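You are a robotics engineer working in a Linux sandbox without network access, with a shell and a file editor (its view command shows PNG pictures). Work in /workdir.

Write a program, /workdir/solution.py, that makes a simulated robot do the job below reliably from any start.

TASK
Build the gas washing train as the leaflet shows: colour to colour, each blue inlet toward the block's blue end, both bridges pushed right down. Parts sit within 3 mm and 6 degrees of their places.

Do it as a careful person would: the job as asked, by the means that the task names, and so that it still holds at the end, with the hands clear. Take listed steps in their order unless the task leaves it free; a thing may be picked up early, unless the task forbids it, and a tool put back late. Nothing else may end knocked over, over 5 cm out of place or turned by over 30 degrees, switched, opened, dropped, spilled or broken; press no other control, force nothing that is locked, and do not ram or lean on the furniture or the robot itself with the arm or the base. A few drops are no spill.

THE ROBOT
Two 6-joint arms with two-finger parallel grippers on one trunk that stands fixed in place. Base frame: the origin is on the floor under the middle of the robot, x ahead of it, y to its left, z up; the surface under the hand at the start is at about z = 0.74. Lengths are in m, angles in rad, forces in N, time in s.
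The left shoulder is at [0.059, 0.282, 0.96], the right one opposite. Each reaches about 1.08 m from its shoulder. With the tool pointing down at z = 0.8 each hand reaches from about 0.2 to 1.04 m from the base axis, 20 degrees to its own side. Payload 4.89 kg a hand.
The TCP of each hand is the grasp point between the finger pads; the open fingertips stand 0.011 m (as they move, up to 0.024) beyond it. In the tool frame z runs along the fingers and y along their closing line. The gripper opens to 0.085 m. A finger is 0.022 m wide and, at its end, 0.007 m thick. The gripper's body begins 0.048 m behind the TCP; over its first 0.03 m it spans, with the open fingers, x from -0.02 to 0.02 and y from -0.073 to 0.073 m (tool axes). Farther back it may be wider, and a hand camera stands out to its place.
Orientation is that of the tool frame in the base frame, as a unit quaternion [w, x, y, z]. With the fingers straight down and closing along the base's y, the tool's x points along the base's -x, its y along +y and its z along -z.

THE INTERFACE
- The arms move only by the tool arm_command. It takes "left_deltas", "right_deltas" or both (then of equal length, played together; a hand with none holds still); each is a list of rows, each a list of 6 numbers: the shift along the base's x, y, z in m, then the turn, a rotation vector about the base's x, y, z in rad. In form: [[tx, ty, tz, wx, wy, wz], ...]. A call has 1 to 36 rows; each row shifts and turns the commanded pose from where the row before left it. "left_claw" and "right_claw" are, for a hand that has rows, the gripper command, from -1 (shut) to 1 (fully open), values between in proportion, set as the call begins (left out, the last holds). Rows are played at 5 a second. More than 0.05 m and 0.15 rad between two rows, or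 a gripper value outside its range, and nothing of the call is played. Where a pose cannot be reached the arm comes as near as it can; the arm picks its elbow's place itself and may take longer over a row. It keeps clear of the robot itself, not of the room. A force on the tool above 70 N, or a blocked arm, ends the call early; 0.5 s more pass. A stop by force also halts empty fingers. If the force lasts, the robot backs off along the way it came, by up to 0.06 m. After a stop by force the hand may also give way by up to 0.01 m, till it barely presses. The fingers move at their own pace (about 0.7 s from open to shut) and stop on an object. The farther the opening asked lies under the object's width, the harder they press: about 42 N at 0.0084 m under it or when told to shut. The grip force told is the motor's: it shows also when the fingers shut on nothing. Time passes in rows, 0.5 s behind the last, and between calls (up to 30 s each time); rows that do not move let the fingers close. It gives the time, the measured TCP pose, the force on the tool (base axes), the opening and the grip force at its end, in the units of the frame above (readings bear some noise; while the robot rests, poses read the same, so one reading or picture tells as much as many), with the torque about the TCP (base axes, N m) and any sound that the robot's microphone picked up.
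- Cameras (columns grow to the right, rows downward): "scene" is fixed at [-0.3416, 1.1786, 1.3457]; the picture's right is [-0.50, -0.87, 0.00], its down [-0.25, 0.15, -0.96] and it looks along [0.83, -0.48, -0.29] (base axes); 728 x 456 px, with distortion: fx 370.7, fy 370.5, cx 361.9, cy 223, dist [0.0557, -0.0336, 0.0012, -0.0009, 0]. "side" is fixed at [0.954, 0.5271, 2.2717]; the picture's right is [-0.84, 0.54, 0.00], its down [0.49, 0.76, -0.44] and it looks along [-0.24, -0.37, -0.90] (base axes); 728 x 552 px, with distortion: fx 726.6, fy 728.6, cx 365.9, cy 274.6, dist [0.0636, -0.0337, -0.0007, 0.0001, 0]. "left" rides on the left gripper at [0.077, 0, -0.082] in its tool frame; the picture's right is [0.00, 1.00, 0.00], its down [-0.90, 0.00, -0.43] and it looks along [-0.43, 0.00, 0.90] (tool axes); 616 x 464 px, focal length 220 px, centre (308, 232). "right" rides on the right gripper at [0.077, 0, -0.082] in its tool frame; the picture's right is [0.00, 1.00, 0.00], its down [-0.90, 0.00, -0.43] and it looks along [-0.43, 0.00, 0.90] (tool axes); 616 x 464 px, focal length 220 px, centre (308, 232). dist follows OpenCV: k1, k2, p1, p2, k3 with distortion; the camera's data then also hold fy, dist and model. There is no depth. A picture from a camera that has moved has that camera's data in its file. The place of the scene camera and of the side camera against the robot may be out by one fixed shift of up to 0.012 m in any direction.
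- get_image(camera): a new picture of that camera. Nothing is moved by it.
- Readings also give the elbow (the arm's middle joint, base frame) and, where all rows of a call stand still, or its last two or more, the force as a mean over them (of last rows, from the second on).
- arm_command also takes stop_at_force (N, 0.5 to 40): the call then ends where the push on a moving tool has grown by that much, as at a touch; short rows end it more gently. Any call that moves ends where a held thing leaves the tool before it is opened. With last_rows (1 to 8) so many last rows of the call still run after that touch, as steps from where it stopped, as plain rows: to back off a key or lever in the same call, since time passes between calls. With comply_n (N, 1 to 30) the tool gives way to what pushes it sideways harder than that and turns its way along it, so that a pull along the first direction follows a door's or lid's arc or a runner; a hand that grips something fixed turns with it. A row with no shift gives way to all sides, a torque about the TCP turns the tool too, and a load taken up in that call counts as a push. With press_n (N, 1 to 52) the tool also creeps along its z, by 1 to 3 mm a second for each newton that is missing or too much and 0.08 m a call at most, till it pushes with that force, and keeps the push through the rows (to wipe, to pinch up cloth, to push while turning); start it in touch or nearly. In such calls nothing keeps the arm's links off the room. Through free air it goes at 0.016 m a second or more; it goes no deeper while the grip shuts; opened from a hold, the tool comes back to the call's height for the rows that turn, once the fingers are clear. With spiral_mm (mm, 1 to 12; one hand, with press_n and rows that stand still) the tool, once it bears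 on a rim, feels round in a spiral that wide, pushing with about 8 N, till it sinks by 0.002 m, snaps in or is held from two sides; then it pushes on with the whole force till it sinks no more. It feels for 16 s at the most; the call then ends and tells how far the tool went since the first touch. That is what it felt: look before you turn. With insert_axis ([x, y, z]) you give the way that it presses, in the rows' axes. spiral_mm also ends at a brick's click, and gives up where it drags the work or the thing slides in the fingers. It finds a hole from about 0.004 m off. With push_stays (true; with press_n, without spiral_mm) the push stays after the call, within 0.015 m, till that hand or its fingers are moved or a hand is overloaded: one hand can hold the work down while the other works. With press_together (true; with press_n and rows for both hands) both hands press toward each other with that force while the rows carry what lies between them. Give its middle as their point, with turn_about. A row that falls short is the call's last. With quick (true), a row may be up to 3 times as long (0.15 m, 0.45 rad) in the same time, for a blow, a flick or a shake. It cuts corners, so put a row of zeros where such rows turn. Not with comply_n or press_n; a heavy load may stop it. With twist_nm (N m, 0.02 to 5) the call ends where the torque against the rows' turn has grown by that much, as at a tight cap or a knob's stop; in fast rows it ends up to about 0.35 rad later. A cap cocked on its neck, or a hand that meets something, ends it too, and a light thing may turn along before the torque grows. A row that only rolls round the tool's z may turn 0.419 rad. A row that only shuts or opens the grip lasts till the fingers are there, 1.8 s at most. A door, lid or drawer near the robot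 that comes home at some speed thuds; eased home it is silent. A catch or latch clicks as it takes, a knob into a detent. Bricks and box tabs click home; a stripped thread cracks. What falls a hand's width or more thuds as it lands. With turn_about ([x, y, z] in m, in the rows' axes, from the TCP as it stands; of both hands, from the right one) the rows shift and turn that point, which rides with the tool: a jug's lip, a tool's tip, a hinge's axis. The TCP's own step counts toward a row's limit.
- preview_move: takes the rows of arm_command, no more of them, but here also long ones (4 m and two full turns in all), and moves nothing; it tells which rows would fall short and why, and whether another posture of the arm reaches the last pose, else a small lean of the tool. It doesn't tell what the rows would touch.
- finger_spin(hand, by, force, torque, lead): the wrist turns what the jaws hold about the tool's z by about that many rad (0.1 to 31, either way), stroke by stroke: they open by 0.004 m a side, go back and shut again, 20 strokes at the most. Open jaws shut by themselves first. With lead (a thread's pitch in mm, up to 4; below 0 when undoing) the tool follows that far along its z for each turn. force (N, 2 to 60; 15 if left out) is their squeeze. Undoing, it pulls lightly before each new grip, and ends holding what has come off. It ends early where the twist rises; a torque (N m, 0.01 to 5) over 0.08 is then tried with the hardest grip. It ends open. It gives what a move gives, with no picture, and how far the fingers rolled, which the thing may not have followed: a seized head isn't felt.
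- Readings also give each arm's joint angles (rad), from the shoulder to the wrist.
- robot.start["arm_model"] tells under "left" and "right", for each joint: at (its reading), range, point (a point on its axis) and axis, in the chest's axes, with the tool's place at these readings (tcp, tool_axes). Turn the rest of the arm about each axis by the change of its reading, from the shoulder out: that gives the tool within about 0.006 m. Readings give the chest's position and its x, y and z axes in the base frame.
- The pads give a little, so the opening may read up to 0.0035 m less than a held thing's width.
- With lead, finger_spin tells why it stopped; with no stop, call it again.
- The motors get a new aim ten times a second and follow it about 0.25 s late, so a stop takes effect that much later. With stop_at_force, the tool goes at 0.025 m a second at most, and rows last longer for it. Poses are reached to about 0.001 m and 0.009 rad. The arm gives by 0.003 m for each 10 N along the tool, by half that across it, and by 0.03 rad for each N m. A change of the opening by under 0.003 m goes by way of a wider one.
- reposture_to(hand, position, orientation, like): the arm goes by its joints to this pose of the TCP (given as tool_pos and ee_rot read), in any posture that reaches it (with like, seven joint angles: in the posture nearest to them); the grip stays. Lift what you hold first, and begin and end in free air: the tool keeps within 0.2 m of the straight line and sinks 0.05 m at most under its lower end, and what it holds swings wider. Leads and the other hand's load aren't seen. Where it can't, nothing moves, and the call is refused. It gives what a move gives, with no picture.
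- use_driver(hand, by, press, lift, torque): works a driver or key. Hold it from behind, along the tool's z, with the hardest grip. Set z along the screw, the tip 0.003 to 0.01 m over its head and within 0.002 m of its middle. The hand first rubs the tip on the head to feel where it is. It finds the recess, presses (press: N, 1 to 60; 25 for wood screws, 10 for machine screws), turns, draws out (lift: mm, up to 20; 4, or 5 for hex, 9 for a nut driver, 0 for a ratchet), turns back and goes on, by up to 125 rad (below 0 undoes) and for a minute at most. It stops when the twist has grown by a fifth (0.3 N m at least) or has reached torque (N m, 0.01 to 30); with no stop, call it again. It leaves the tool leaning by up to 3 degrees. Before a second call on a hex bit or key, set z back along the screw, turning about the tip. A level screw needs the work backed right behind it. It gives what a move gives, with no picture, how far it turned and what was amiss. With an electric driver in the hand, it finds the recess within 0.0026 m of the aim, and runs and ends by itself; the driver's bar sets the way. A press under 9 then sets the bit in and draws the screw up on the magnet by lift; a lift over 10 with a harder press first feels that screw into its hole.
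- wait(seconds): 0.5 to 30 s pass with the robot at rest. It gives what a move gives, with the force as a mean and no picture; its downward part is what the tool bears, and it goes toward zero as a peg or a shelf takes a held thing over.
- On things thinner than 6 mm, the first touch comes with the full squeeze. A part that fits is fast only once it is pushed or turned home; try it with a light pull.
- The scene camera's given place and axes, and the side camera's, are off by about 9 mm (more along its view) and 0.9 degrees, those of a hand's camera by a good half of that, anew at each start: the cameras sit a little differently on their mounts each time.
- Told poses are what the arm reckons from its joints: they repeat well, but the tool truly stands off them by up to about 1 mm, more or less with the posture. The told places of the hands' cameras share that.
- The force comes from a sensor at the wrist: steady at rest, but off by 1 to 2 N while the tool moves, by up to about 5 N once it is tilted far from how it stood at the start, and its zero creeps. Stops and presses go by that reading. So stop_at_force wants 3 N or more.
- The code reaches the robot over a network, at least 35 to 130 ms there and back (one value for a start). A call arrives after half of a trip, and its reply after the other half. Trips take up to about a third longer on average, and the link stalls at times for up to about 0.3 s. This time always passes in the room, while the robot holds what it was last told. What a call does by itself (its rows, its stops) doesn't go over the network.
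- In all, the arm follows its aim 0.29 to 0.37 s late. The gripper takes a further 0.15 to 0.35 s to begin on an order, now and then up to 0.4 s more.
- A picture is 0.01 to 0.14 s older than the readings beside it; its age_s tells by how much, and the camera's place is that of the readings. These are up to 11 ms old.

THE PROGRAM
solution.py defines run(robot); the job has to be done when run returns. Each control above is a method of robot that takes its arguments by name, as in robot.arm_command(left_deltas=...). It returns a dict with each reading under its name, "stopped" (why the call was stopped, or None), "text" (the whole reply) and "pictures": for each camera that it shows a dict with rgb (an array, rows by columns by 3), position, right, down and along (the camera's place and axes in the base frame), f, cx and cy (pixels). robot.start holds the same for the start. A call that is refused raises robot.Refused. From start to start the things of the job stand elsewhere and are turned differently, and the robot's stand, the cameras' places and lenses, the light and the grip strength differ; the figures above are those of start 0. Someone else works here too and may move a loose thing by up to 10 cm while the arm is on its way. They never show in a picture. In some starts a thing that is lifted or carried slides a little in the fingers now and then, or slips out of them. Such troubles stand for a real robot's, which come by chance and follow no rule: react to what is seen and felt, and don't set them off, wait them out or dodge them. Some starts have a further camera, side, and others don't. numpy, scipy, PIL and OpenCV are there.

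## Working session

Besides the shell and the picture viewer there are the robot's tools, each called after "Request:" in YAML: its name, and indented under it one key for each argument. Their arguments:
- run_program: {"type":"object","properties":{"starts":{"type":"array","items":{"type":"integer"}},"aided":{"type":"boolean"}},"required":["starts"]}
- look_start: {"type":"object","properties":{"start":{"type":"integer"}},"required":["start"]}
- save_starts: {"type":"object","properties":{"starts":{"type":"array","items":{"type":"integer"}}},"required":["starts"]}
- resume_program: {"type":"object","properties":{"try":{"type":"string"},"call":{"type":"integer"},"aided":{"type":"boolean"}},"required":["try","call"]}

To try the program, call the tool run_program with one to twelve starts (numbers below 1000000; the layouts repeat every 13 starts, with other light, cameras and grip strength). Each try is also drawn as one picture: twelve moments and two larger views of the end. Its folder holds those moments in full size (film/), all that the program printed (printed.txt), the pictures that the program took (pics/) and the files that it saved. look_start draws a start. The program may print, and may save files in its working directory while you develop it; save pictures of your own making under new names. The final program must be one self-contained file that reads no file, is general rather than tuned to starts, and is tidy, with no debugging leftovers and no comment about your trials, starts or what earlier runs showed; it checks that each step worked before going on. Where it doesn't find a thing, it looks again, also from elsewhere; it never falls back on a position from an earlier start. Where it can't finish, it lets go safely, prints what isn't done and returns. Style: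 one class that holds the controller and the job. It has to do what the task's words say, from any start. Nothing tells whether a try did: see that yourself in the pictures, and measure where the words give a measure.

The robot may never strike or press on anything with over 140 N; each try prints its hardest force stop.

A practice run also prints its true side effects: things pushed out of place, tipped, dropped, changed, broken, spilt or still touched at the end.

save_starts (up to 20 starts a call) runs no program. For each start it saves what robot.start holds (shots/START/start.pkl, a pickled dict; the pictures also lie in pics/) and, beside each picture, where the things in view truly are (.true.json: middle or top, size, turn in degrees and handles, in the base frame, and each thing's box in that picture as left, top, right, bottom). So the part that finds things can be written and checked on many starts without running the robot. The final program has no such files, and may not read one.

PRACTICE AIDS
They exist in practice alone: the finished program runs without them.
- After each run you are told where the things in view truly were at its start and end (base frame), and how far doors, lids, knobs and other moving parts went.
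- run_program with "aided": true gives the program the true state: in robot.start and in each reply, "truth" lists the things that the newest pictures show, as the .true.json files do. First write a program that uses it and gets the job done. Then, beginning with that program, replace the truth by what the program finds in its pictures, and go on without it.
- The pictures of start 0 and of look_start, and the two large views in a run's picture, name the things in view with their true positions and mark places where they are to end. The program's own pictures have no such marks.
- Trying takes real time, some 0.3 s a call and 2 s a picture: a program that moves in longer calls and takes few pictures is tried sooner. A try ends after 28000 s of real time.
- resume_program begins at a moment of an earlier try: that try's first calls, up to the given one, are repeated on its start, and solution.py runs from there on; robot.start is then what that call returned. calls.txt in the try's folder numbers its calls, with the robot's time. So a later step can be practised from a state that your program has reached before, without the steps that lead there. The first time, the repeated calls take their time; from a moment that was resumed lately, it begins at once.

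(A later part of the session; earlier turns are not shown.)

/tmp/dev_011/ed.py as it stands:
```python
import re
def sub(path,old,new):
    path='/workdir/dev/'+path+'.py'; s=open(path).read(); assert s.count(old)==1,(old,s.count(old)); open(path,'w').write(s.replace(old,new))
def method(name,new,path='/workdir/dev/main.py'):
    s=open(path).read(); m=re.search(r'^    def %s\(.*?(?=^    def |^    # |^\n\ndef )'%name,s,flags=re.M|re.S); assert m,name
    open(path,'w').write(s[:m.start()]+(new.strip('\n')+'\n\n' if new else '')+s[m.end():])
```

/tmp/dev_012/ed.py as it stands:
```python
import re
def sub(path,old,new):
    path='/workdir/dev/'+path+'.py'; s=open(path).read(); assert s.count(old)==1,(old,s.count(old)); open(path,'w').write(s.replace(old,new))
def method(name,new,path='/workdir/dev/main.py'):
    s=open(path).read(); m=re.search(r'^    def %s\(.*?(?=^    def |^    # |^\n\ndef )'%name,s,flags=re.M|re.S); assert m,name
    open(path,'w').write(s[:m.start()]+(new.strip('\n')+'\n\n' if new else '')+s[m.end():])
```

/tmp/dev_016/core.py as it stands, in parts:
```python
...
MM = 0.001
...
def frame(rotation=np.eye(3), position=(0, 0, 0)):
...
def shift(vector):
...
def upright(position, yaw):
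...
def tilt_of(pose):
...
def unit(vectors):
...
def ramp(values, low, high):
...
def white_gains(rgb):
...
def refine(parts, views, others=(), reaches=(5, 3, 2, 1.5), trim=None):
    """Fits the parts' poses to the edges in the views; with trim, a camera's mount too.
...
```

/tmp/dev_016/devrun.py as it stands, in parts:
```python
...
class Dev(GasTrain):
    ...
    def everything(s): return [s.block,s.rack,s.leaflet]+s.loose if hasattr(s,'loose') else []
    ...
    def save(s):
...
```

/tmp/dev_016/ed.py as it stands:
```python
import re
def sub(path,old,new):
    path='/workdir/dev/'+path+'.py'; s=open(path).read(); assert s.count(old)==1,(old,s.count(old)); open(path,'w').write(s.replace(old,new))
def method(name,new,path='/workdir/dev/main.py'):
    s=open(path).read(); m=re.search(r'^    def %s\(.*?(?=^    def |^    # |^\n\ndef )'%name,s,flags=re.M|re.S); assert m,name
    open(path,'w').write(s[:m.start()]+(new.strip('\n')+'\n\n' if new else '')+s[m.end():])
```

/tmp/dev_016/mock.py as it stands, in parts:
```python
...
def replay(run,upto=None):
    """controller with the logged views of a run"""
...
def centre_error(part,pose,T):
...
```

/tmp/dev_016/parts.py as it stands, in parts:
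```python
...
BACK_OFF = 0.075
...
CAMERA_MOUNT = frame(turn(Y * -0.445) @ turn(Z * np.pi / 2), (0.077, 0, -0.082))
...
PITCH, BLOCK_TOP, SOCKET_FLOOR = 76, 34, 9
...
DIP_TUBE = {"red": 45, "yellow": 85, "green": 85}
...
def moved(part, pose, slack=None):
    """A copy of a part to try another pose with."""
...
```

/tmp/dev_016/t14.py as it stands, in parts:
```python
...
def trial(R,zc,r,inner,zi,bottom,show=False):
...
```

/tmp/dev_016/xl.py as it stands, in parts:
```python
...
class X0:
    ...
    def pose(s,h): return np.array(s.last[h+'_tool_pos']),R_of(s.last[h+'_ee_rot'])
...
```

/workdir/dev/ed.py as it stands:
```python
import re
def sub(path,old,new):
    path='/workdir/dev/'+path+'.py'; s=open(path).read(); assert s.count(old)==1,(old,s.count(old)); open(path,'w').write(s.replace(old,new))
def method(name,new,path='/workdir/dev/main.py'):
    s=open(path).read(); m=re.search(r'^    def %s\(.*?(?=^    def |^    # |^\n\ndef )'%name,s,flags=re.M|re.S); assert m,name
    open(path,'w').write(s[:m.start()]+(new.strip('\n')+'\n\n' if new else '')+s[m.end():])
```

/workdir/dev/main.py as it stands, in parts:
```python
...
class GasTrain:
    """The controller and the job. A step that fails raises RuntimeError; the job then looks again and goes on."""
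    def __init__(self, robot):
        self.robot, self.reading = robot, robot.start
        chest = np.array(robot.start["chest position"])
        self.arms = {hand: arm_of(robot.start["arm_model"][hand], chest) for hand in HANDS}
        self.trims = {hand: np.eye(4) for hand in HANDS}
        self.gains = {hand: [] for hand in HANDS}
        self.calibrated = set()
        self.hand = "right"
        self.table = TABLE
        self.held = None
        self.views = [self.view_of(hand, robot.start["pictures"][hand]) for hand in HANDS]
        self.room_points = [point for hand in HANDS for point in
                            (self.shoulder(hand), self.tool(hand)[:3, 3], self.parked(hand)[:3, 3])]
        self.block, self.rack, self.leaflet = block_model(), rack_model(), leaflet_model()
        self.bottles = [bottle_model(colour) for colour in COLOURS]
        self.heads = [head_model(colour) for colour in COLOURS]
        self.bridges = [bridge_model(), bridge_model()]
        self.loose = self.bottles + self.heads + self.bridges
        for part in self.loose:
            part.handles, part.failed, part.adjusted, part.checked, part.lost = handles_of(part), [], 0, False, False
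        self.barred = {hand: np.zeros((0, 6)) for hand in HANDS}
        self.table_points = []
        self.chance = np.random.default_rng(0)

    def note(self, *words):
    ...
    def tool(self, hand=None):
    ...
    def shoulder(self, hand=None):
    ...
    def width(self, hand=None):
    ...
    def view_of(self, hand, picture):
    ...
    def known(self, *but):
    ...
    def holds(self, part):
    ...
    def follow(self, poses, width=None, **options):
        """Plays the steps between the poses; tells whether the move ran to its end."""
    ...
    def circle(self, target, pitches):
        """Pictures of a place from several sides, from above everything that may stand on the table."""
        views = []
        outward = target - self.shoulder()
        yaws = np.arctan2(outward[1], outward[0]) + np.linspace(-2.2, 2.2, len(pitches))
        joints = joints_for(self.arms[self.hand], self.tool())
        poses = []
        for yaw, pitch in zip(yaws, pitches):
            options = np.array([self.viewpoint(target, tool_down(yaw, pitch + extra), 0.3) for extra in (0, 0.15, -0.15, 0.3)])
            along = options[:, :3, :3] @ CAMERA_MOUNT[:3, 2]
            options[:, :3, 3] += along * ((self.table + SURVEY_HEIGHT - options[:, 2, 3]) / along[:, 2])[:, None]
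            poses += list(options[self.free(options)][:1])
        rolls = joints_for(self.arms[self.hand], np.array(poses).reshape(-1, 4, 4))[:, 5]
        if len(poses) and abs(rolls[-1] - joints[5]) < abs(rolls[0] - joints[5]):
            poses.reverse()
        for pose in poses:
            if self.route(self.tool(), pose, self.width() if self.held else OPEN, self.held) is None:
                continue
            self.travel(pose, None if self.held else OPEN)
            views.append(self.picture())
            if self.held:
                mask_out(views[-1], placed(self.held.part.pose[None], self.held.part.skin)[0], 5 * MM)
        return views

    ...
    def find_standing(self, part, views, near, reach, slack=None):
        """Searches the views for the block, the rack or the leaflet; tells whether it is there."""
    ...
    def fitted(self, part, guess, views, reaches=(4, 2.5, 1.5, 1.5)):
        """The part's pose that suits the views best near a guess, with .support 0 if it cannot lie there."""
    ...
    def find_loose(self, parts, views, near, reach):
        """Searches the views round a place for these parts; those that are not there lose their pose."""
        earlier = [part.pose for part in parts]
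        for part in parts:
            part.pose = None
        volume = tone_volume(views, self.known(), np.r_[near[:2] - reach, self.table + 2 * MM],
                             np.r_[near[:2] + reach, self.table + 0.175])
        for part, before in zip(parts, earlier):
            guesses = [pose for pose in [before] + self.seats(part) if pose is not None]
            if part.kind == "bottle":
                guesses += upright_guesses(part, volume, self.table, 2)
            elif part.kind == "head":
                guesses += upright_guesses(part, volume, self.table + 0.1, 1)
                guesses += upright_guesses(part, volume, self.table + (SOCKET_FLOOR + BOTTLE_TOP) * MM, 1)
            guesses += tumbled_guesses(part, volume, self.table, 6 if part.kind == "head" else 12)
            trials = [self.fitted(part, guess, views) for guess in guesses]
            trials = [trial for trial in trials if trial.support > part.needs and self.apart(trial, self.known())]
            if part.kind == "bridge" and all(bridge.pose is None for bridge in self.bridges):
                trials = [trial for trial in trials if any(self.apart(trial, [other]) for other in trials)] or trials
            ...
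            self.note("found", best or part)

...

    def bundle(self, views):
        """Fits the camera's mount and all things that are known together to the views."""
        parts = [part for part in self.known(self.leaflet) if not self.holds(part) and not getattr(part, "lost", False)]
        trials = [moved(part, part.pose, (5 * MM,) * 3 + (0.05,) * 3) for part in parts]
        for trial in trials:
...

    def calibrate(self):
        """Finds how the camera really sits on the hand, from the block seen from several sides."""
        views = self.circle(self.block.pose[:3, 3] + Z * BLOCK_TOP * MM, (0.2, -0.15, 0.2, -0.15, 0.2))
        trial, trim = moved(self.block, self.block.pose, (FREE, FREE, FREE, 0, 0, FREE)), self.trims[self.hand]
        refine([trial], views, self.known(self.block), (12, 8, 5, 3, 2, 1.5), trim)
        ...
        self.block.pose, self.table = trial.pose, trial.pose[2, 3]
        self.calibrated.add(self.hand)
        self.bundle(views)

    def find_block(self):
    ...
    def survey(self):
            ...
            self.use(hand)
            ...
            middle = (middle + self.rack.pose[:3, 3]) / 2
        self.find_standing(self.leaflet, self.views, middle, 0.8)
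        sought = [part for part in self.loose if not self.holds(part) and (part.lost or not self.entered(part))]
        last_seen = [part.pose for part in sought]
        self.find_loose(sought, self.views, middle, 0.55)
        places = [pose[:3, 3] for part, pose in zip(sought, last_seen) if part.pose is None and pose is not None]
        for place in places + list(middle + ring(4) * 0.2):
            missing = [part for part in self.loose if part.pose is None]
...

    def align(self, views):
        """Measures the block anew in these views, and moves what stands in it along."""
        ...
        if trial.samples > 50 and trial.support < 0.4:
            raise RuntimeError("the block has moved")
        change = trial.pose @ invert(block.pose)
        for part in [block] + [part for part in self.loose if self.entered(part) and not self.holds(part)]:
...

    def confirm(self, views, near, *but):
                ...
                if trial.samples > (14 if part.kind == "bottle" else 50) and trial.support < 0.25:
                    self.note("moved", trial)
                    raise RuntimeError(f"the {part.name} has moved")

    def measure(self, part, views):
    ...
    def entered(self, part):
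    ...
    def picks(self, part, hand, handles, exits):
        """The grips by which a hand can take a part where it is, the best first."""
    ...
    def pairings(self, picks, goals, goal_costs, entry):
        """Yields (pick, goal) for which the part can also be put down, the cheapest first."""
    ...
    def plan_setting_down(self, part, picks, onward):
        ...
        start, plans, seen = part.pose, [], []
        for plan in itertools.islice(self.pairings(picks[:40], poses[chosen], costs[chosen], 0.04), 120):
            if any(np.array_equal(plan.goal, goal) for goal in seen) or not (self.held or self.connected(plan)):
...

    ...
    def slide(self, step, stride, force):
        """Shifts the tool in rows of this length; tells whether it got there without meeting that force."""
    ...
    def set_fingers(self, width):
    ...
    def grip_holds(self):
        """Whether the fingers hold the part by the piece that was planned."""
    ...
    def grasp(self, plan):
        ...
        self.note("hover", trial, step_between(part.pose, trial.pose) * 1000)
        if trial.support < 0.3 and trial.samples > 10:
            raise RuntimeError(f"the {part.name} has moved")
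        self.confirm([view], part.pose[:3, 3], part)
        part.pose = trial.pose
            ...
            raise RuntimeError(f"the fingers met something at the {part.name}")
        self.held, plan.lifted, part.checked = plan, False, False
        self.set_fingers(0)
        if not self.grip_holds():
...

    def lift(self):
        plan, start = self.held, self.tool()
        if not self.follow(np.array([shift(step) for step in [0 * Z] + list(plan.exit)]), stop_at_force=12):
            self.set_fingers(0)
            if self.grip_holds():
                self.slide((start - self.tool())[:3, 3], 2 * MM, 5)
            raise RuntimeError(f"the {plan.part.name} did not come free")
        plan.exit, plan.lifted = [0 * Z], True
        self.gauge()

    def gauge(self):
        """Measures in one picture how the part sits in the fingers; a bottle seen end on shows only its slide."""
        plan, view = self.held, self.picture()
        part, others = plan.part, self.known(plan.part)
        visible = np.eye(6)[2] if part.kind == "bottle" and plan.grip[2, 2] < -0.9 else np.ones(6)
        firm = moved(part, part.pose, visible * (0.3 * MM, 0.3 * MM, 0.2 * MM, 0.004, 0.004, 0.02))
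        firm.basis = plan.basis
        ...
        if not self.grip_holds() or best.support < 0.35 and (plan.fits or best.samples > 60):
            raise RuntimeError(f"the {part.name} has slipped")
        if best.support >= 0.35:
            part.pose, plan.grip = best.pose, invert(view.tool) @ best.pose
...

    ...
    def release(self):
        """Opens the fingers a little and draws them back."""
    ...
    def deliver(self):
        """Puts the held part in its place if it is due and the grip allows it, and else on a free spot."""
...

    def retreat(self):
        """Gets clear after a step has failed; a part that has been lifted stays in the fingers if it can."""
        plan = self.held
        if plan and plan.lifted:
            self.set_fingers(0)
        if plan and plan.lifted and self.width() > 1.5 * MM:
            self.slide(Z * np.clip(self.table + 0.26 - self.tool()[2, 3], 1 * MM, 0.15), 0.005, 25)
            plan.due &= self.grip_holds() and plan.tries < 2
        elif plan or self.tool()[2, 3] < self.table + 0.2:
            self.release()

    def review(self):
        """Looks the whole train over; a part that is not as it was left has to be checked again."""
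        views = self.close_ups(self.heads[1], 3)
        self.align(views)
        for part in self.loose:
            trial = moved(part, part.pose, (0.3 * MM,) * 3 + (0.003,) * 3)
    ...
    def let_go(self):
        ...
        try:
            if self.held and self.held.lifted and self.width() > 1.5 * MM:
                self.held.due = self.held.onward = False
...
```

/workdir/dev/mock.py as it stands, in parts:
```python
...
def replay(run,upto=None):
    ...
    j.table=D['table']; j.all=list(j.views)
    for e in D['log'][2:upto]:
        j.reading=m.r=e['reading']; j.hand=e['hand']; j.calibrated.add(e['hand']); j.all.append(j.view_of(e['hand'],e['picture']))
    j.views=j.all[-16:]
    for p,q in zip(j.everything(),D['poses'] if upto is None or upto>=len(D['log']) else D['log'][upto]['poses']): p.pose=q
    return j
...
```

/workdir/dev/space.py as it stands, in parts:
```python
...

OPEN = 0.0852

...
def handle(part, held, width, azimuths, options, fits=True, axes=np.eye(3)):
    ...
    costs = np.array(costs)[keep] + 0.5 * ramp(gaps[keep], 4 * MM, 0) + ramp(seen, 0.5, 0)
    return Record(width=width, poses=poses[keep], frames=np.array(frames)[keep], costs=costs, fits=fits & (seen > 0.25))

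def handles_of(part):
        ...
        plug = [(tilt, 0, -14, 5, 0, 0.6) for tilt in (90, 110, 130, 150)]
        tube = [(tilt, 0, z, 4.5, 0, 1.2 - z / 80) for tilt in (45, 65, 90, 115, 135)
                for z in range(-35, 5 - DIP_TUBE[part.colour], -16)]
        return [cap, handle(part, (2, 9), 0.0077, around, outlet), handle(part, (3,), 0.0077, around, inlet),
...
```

View /workdir/v/a.png

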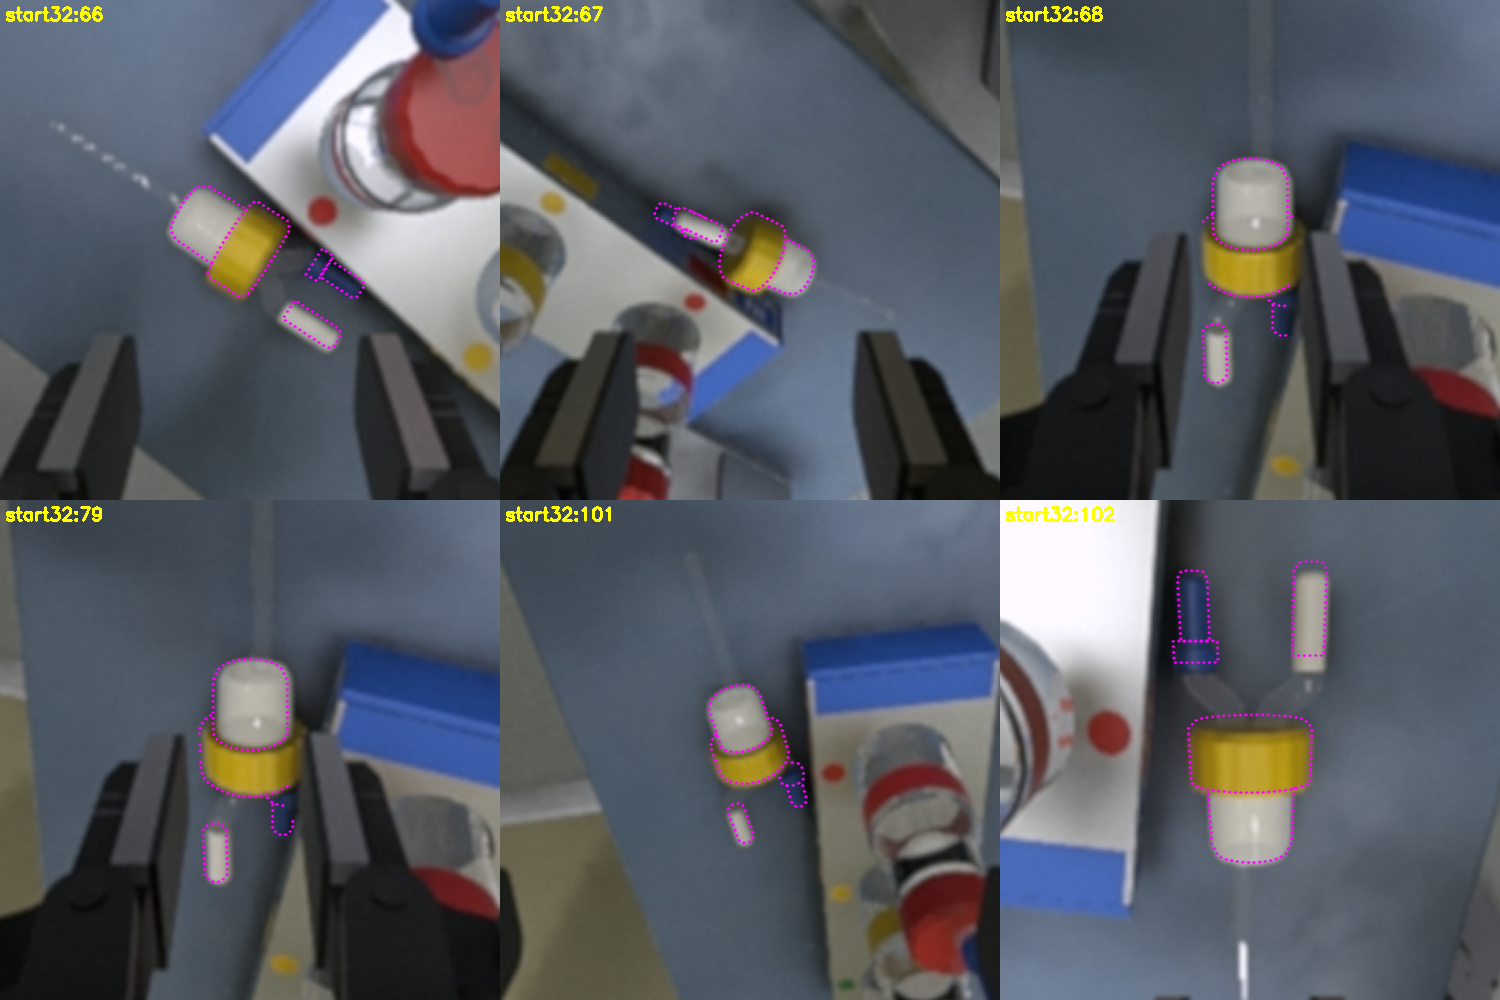

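```bash
cd /workdir; cat >> dev/mock.py <<'E'
def recalibrated(run):
    """trim of the first hand from a joint fit of the survey"""
    import os
    f=f'/workdir/runs/{run}/trim.npy'
    if not os.path.exists(f):
        j=replay(run,12); j.note=lambda *w:None; j.table=.74
        for p in j.known():
            if p.kind in('block','rack','bottle'): p.pose[2,3]=.74
        j.hand=j.D['log'][4]['hand']
        for k in range(2): j.bundle(j.all[3:12])
        np.save(f,j.trims[j.hand])
    return np.load(f)
E
cat > dev/t29.py <<'E'
import sys,re; sys.path.insert(0,'dev')
from mock import *
# close-up measures and hover checks again, with the better calibration
for run in sys.argv[1:]:
    trim=recalibrated(run); j=replay(run); L=j.D['log']; h=L[4]['hand']; j.trims[h][:]=trim; j.table=.74; j.note=lambda *w:None; out=[]
    names=[p.name for p in j.everything()]; last={}
    for line in open(f'runs/{run}/notes.txt'):
        m=re.match(r'\[\d+ p(\d+) t\d+\] (measure|hover) <([a-z ]+) \[ *(\S+) +(\S+) +(\S+) *\].*sup (\S+)/',line)
        if not m or L[int(m[1])]['hand']!=h: continue
        i=int(m[1]); at=np.array([float(m[k]) for k in (4,5,6)])/1000
        for p,q in zip(j.everything(),L[i]['poses']): p.pose=q
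        p=min([p for p in j.loose if p.name==m[3] and p.pose is not None],key=lambda p:np.linalg.norm(p.pose[:3,3]-at))
        if m[2]=='measure':
            n=1 if p.kind=='bottle' and tilt_of(p.pose)<.05 else 2
            if p.kind=='bottle' and not j.entered(p): p.pose=upright(np.r_[p.pose[:2,3],.74],0)
            b=j.fitted(p,p.pose,j.all[i-n+1:i+1],(7,4,2.5,1.5,1.5)); last[p.name]=b.pose
            r=centre_error(p,b.pose,L[i]['reading']['truth']); r0=centre_error(p,frame(b.pose[:3,:3],at),L[i]['reading']['truth'])
            if r and p.kind!='bottle': out.append('%s%d %s/%.0f t%+.1f s%.2f'%(p.name[0]+p.kind[0],i,r[0].round(1),np.linalg.norm(r0[0]),np.degrees(tilt_of(b.pose))-r[1]['tilt'],b.support))
        elif p.name in last:
            t=moved(p,last[p.name],(0.5 * MM, 0.5 * MM, 0.3 * MM, 0.002, 0.002, 0.002)); refine([t],[j.all[i]],j.known(p),(3,2,1.5))
            if t.support<.7 or float(m[7])<.5: out.append('HOVER %s%d %.2f/%d (was %s)'%(p.name[0]+p.kind[0],i,t.support,t.samples,m[7]))
    print(run[4:],'; '.join(out),flush=True)
E
(python3 dev/t29.py 016_start{26,30,31,32} > /tmp/a.txt 2>&1 &  python3 dev/t29.py 016_start{34,35,36,37} >/tmp/b.txt 2>&1; wait); cat /tmp/a.txt /tmp/b.txt | sed 's/  */ /g; s/\[ /[/g'
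```

```text
Still running in the background as job /tmp/bash_jobs.1000/b61e83c3e5fe (pid 6581).
```

```bash
cat /tmp/a.txt /tmp/b.txt | sed 's/  */ /g; s/\[ /[/g'; free -m; ps aux --sort=-%mem | head -4 | cut -c1-150
```

```text
start26 HOVER yb19 0.54/28 (was 0.85); rh32 [0.5 0.3 0.3]/1 t-0.2 s0.86; rh37 [0.8 0.7 -0.6]/1 t+0.3 s0.94; rh45 [1. 0.3 1.1]/3 t+0.0 s0.87; rh51 [0.4 -0.6 0.8]/2 t+0.0 s0.85; yh53 [1.4 -0.1 0.1]/2 t+0.1 s0.89; yh61 [1.6 0.2 0.6]/3 t+0.0 s0.91; yh67 [0.7 -0.9 1. ]/2 t+0.0 s0.88; gh69 [0.6 -0.4 -0.2]/1 t-0.2 s0.91; gh74 [0.7 0.3 -0.4]/1 t-0.5 s0.94; gh82 [1.5 0.1 1.1]/3 t+0.0 s0.85; gh88 [1.4 -0.3 1.1]/3 t+0.0 s0.90; bb90 [1.2 0.2 0.8]/2 t+0.1 s0.99; bb96 [0.8 0.1 0.8]/2 t+0.3 s0.86; bb103 [0.4 0.4 0.9]/3 t+0.0 s0.86; bb105 [0.7 0.2 0.7]/2 t+0.6 s1.00
start34 rh33 [0.1 0.5 0.6]/1 t+0.2 s0.92; rh41 [0.8 -0.7 0.9]/2 t+0.0 s0.86; yh43 [-0.2 -0.8 1.1]/2 t+0.9 s0.85; yh51 [0.1 -0.9 1. ]/2 t+0.0 s0.86; gh53 [-0. -0.6 1.3]/2 t+0.4 s0.90; gh58 [-0.4 -0.7 1.4]/2 t+0.0 s0.88; gh67 [-1.4 -0. 1.1]/2 t+0.0 s0.83; gh73 [-0.1 -1.1 0.8]/2 t+0.0 s0.87; bb75 [0.4 -0.8 0.7]/1 t+0.2 s0.98; bb82 [-0.1 -0.8 0.7]/2 t+0.1 s0.89; bb84 [1. 0.1 0.7]/2 t+0.5 s0.93; bb91 [-0.5 -0.2 0.9]/2 t+0.1 s0.99
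start35 HOVER yb19 0.93/28 (was 0.21); HOVER yb29 0.93/28 (was 0.21); HOVER yb39 0.93/28 (was 0.04); HOVER yb49 0.96/28 (was 0.00); HOVER yb59 0.93/28 (was 0.11)
               total        used        free      shared  buff/cache   available
Mem:            3984        2030        1959          13         214        1954
Swap:              0           0           0
USER       PID %CPU %MEM    VSZ   RSS TTY      STAT START   TIME COMMAND
root         1  0.3  0.3  66536 14336 ?        S<Ll 15:27   1:12 /process_api --firecracker-init --addr 0.0.0.0:2024 --max-ws-buffer-size 32768 --bloc
```

```bash
sleep 45; cat /tmp/a.txt /tmp/b.txt | sed 's/  */ /g; s/\[ /[/g' | grep -v "^start26\|^start34\|^start35"; pkill -f t29.py; cd /workdir; python3 - <<'E'
import sys; sys.path.insert(0,'/workdir/dev')
from ed import *
sub('mock','''    for e in D['log'][2:upto]:
        j.reading=m.r=e['reading']; j.hand=e['hand']; j.calibrated.add(e['hand']); j.all.append(j.view_of(e['hand'],e['picture']))
    j.views=j.all[-16:]
''','''    class Lazy:
        def __init__(s): s.cache={}
        def __len__(s): return len(D['log'][:upto])
        def __getitem__(s,i):
            if isinstance(i,slice): return [s[k] for k in range(len(s))[i]]
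            i=range(len(s))[i]
            if i not in s.cache:
                if len(s.cache)>24: s.cache.pop(next(iter(s.cache)))
                e=D['log'][i]; keep=j.reading; j.reading=e['reading']; s.cache[i]=GasTrain.view_of(j,e['hand'],e['picture']); j.reading=keep
            return s.cache[i]
    for e in D['log'][2:upto]:
        j.reading=m.r=e['reading']; j.hand=e['hand']; j.calibrated.add(e['hand'])
        if len(j.gains[e['hand']])<10: j.gains[e['hand']].append(white_gains(e['picture']['rgb']))
    j.all=Lazy(); j.views=j.all[-9:]
''')
E
time python3 dev/t29.py 016_start{30,31,32,36,37} 2>&1 | sed 's/  */ /g; s/\[ /[/g'
```

```text
start36 rh33 [0. -0.1 -0.3]/3 t-0.3 s0.93; rh38 [-0.5 0.6 -0.7]/3 t-0.9 s0.88; rh45 [-0.8 1.3 0.3]/4 t+0.0 s0.85; rh50 [-0.5 -0.1 0.4]/4 t+0.1 s0.83; yh52 [-0.7 -0.4 0.3]/4 t+0.2 s0.92; yh79 [-1. -0.7 0.7]/4 t-0.0 s0.93; yh102 [0.1 0.4 -0. ]/3 t+0.5 s0.90
start37 HOVER yb20 0.93/28 (was 0.11); HOVER yb59 0.79/29 (was 0.42); HOVER gb66 0.00/0 (was 0.00); HOVER gb78 1.00/29 (was 0.29)
start30 HOVER yb20 0.67/24 (was 0.73); HOVER gb26 0.62/26 (was 0.54); rh33 [-0.2 1.9 -0.1]/2 t+0.4 s0.95; rh43 [-0.2 1.9 0.6]/1 t-0.4 s0.92; rh54 [-0.1 1.8 0.9]/2 t-0.3 s0.91; rh59 [0.6 1.2 0. ]/1 t+0.2 s0.90; rh85 [1.3 1.6 0.8]/2 t+0.6 s0.95
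start31 HOVER rb23 1.00/12 (was 0.35); HOVER yb30 0.76/21 (was 0.12); HOVER yb40 0.70/10 (was 0.00)
start32 HOVER yb19 0.83/23 (was 0.00); rh47 [0.4 -0.7 0.4]/4 t+0.9 s0.91; rh52 [-0. 0.2 0.9]/4 t-0.5 s0.90; rh59 [0.7 -1. 0.6]/3 t+0.0 s0.78; rh65 [0.1 -1.2 0.4]/3 t+0.0 s0.81; yh67 [0.5 -0.7 1.6]/4 t+1.0 s0.75; yh78 [0.5 -0.7 2.2]/4 t+1.6 s0.76; yh89 [-0.6 -0.8 1.7]/4 t+1.1 s0.79; yh101 [-0.9 -0.8 1.8]/4 t+1.3 s0.88
start36 rh33 [0. -0.1 -0.3]/3 t-0.3 s0.93; rh38 [-0.5 0.6 -0.7]/3 t-0.9 s0.88; rh45 [-0.8 1.3 0.3]/4 t+0.0 s0.85; rh50 [-0.5 -0.1 0.4]/4 t+0.1 s0.83; yh52 [-0.7 -0.4 0.3]/4 t+0.2 s0.92; yh79 [-1. -0.7 0.7]/4 t-0.0 s0.93; yh102 [0.1 0.4 -0. ]/3 t+0.5 s0.90
start37 HOVER yb20 0.93/28 (was 0.11); HOVER yb59 0.79/29 (was 0.42); HOVER gb66 0.00/0 (was 0.00); HOVER gb78 1.00/29 (was 0.29)
real	0m36.264s
user	0m52.115s
sys	0m3.083s
```

```bash
cd /workdir; python3 - <<'E'
import sys; sys.path.insert(0,'/workdir/dev')
from ed import *
sub('main','''        views = []
        outward = target - self.shoulder()
        yaws''','''        views = []
        outward = (target - self.shoulder()) * (1, 1, 0)
        target = target - outward + unit(outward) * np.clip(np.linalg.norm(outward), 0.36, 0.72)
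        yaws''')
sub('main','''        views = self.circle(self.block.pose[:3, 3] + Z * BLOCK_TOP * MM, (0.2, -0.15, 0.2, -0.15, 0.2))
''','''        middle = self.block.pose[:3, 3] + Z * BLOCK_TOP * MM
        views = self.circle(middle, (0.2, -0.15, 0.2, -0.15, 0.2))
        views += self.circle(middle + unit((self.shoulder() - middle) * (1, 1, 0)) * 0.18, (0, 0.1, 0))
''')
sub('main','''        self.find_standing(self.leaflet, self.views, middle, 0.8)
''','''        self.find_standing(self.leaflet, self.views, middle, 0.8)
        self.bundle(self.views, [self.block, self.rack])
''')
sub('main','''        self.find_loose(sought, self.views, middle, 0.55)
''','''        self.find_loose(sought, self.views, middle, 0.55)
        self.bundle(self.views, self.known(self.leaflet))
''')
sub('main','''        self.calibrated.add(self.hand)
        self.bundle(views)
''','''        self.calibrated.add(self.hand)
        self.bundle(views, self.known(self.leaflet))
''')
sub('main','''    def bundle(self, views):
        """Fits the camera's mount and all things that are known together to the views."""
        parts = [part for part in self.known(self.leaflet) if not self.holds(part) and not getattr(part, "lost", False)]
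''','''    def bundle(self, views, parts):
        """Fits the camera's mount and the poses of these things to the views, all together."""
        parts = [part for part in parts if part.pose is not None and not self.holds(part)]
''')
# alarms
sub('main','''    def align(self, views):''','''    def doubt(self, part, view):
        """Gives up the step for a thing that is not seen in its place, unless a fresh look has just confirmed it."""
        sighting = np.r_[part.pose[:3, 3] / (3 * MM), view.told[:3, 3] / 0.03]
        if all(np.abs(sighting - earlier).max() > 1 for earlier in self.doubts):
            self.doubts.append(sighting)
            raise RuntimeError(f"the {part.name} has moved")

    def align(self, views):''')
sub('main','''            raise RuntimeError("the block has moved")
''','''            self.doubt(block, views[-1])
''')
sub('main','''                    self.note("moved", trial)
                    raise RuntimeError(f"the {part.name} has moved")
''','''                    self.note("moved", trial)
                    self.doubt(part, views[-1])
''')
sub('main','''        if trial.support < 0.3 and trial.samples > 10:
            raise RuntimeError(f"the {part.name} has moved")
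''','''        if trial.support < 0.3 and trial.samples > 10:
            self.doubt(part, view)
''')
sub('main','''        self.table_points = []
''','''        self.table_points, self.doubts = [], []
''')
method('lift','''
    def lift(self):
        """Takes the gripped part out of where it is; one that sticks, or slips while it is still low, is put back."""
        plan, start = self.held, self.tool()
        try:
            if not self.follow(np.array([shift(step) for step in [0 * Z] + list(plan.exit)]), stop_at_force=12):
                raise RuntimeError(f"the {plan.part.name} did not come free")
            plan.exit, plan.lifted = [0 * Z], True
            self.gauge()
        except RuntimeError:
            self.set_fingers(0)
            plan.lifted &= self.tool()[2, 3] - start[2, 3] > 0.07
            if self.width() > EMPTY and not plan.lifted:
                self.slide((start - self.tool())[:3, 3], 2 * MM, 5)
            raise
''')
sub('main','''            raise RuntimeError(f"the {part.name} has slipped")
''','''            plan.askew = True
            raise RuntimeError(f"the {part.name} has slipped")
''')
sub('main','''        self.held, plan.lifted, part.checked = plan, False, False
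''','''        self.held, plan.lifted, plan.askew, part.checked = plan, False, False, False
''')
sub('main','''        for plan in itertools.islice(self.pairings(picks[:40], poses[chosen], costs[chosen], 0.04), 120):''',
'''        entry = 0.11 if self.held and self.held.askew else 0.04
        for plan in itertools.islice(self.pairings(picks[:40], poses[chosen], costs[chosen], entry), 120):''')
method('retreat','''
    def retreat(self):
        """Gets clear after a step has failed; a lifted part stays in the fingers, unless it sits askew in them."""
        plan = self.held
        if plan and plan.lifted:
            self.set_fingers(0)
        if plan and plan.lifted and self.width() > EMPTY:
            self.slide(Z * np.clip(self.table + 0.26 - self.tool()[2, 3], 1 * MM, 0.15), 0.005, 25)
            plan.askew |= not self.grip_holds()
            plan.due &= not plan.askew and plan.tries < 2
            plan.onward &= not plan.askew
            if plan.askew and plan.tries < 3:
                self.deliver()
        elif plan or self.tool()[2, 3] < self.table + 0.2:
            self.release()
''')
sub('main','self.held.lifted and self.width() > 1.5 * MM','self.held.lifted and self.width() > EMPTY')
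sub('space','OPEN = 0.0852','OPEN, EMPTY = 0.0852, 0.0015')
sub('space','''        tube = [(tilt, 0, z, 4.5, 0, 1.2 - z / 80) for tilt in (45, 65, 90, 115, 135)
                for z in range(-35, 5 - DIP_TUBE[part.colour], -16)]''','''        tube = [(tilt, 0, z, depth, 0, 2.3 - z / 80 - depth / 6) for tilt in (45, 65, 90, 115, 135)
                for z in range(-35, 5 - DIP_TUBE[part.colour], -16) for depth in (4.5, 7)]''')
sub('space','''    return Record(width=width, poses=poses[keep]''','''    if part.kind == "bottle":
        sights = unit((poses[keep] @ shift(-Z * BACK_OFF) @ CAMERA_MOUNT)[:, :3, 3] - part.anchor)
        costs += 0.8 * ramp(np.hypot(*sights[:, :2].T), 0.42, 0.3)
    return Record(width=width, poses=poses[keep]''')
E
grep -n "self.views\b" dev/main.py | head -20
cat > dev/t30.py <<'E'
import sys,glob,pickle,numpy as np
# things whose true place changed while they were not held
for f in sorted(glob.glob(f'/workdir/runs/{sys.argv[1]}*/log.pkl')):
    D=pickle.load(open(f,'rb'))
    if not isinstance(D,dict): continue
    last={}; out=[]; touched=set()
    for i,e in enumerate(D['log']):
        if e.get('held'): touched.add(['block','rack','leaflet','red bottle','yellow bottle','green bottle','red head','yellow head','green head','bridge','bridge'][e['held']['part']])
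        names=[t['name'] for t in e['reading'].get('truth',[])]
        for t in e['reading'].get('truth',[]):
            n=t['name']
            if names.count(n)>1 or 'bridge' in n or any(all(w in n for w in k.split()) for k in touched): continue
            c=np.array(t['centre'])
            if n in last and np.linalg.norm(c-last[n])>.006: out.append('p%d %s %s'%(i,n,((c-last[n])*1000).round()))
            last[n]=c
    if out: print(f.split('/')[3],out[:5])
E
python3 dev/t30.py 01
```

```text
20:        self.views = [self.view_of(hand, robot.start["pictures"][hand]) for hand in HANDS]
63:        self.views = self.views[-15:] + [view]
346:        self.views, before = [], self.block.pose
350:        if not self.views or not self.find_standing(self.block, self.views, self.block.pose[:3, 3], 0.3):
353:            self.views = []
360:        if self.find_standing(self.rack, self.views, middle, 0.6):
362:            self.find_standing(self.rack, self.views, self.rack.pose[:3, 3], 0.15)
364:        self.find_standing(self.leaflet, self.views, middle, 0.8)
365:        self.bundle(self.views, [self.block, self.rack])
368:        self.find_loose(sought, self.views, middle, 0.55)
369:        self.bundle(self.views, self.known(self.leaflet))
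375:                self.find_loose(missing, views or self.views, place, 0.35)
012_start0 ['p79 green banded gas bottle [ 40. -56. -31.]']
```

```bash
cd /workdir; cat dev/t4.py | head -40; time python3 dev/t4.py 6 2>&1 | tail -12 | cut -c1-170; python3 dev/build.py dev; python3 -m pyflakes solution.py 2>&1 | head
```

```text
import sys; sys.path.insert(0,'dev')
from mock import *
from truth import truth
import os
for s in map(int,sys.argv[1:]):
    j=replay(f'007_start{s}'); T=truth(s); V=j.all[2:]; j.note=lambda *a:None
    f=f'v/poses{s}.pkl'
    if not os.path.exists(f):
        j.find_loose(j.loose,V,(j.block.pose[:3,3]+j.rack.pose[:3,3])/2,.55); pickle.dump([p.pose for p in j.loose],open(f,'wb'))
        print('L',s,['-' if p.pose is None else '%.0f,%.0f'%against(p,p.pose,T) for p in j.loose])
    for p,q in zip(j.loose,pickle.load(open(f,'rb'))): p.pose=q
    j.table_points=[p.pose[:3,3] for p in j.known()]; j.room_points.append(j.shoulder('left')+(.3,0,0))
    out=[]
    for p in j.loose:
        if p.kind not in os.environ.get("K","bottle head bridge"): p.pose=j.seat(p); continue
        for k in range(4):
            if p.pose is None or j.seat(p) is None: break
            t=time.time()
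            try: pl=j.plan(p); fin=pl.turn is not None
            except RuntimeError as e: out.append('!!'+str(e)); p.pose=j.seat(p); break
            G=invert(pl.grip)
            out.append('%s%s %s c%.1f l%.0f/%.0f w%.0f+%.0f%s%s'%(pl.part.name[0]+pl.part.kind[:2],'' if fin else '~',pl.hand[0],pl.cost,np.degrees(lean_of(pl.part.pose@G)),np.degrees(lean_of(pl.goal@G)),pl.width*1000,(pl.opening-pl.width)*1000,
               ' turn' if fin and p.kind=='head' and abs(yaw_of(invert(j.seat(p))@pl.goal))>.01 else '',' %.0fs'%(time.time()-t) if time.time()-t>3 else ''))
            pl.part.pose=j.seat(p) if fin else pl.goal
            if fin: break
        else: p.pose=j.seat(p)
    print('L',s,' | '.join(out),flush=True)
L 6 rbo r c0.5 l0/0 w42+16 | ybo r c0.5 l0/0 w42+16 | gbo r c0.5 l0/0 w42+16 | rhe r c4.4 l21/75 w34+16 turn | yhe~ r c8.6 l15/15 w6+8 4s | yhe r c2.6 l17/65 w34+16 turn 
1863 lines; longest 290
python3.13: No module named pyflakes
real	0m14.034s
user	0m23.499s
sys	0m0.385s
```

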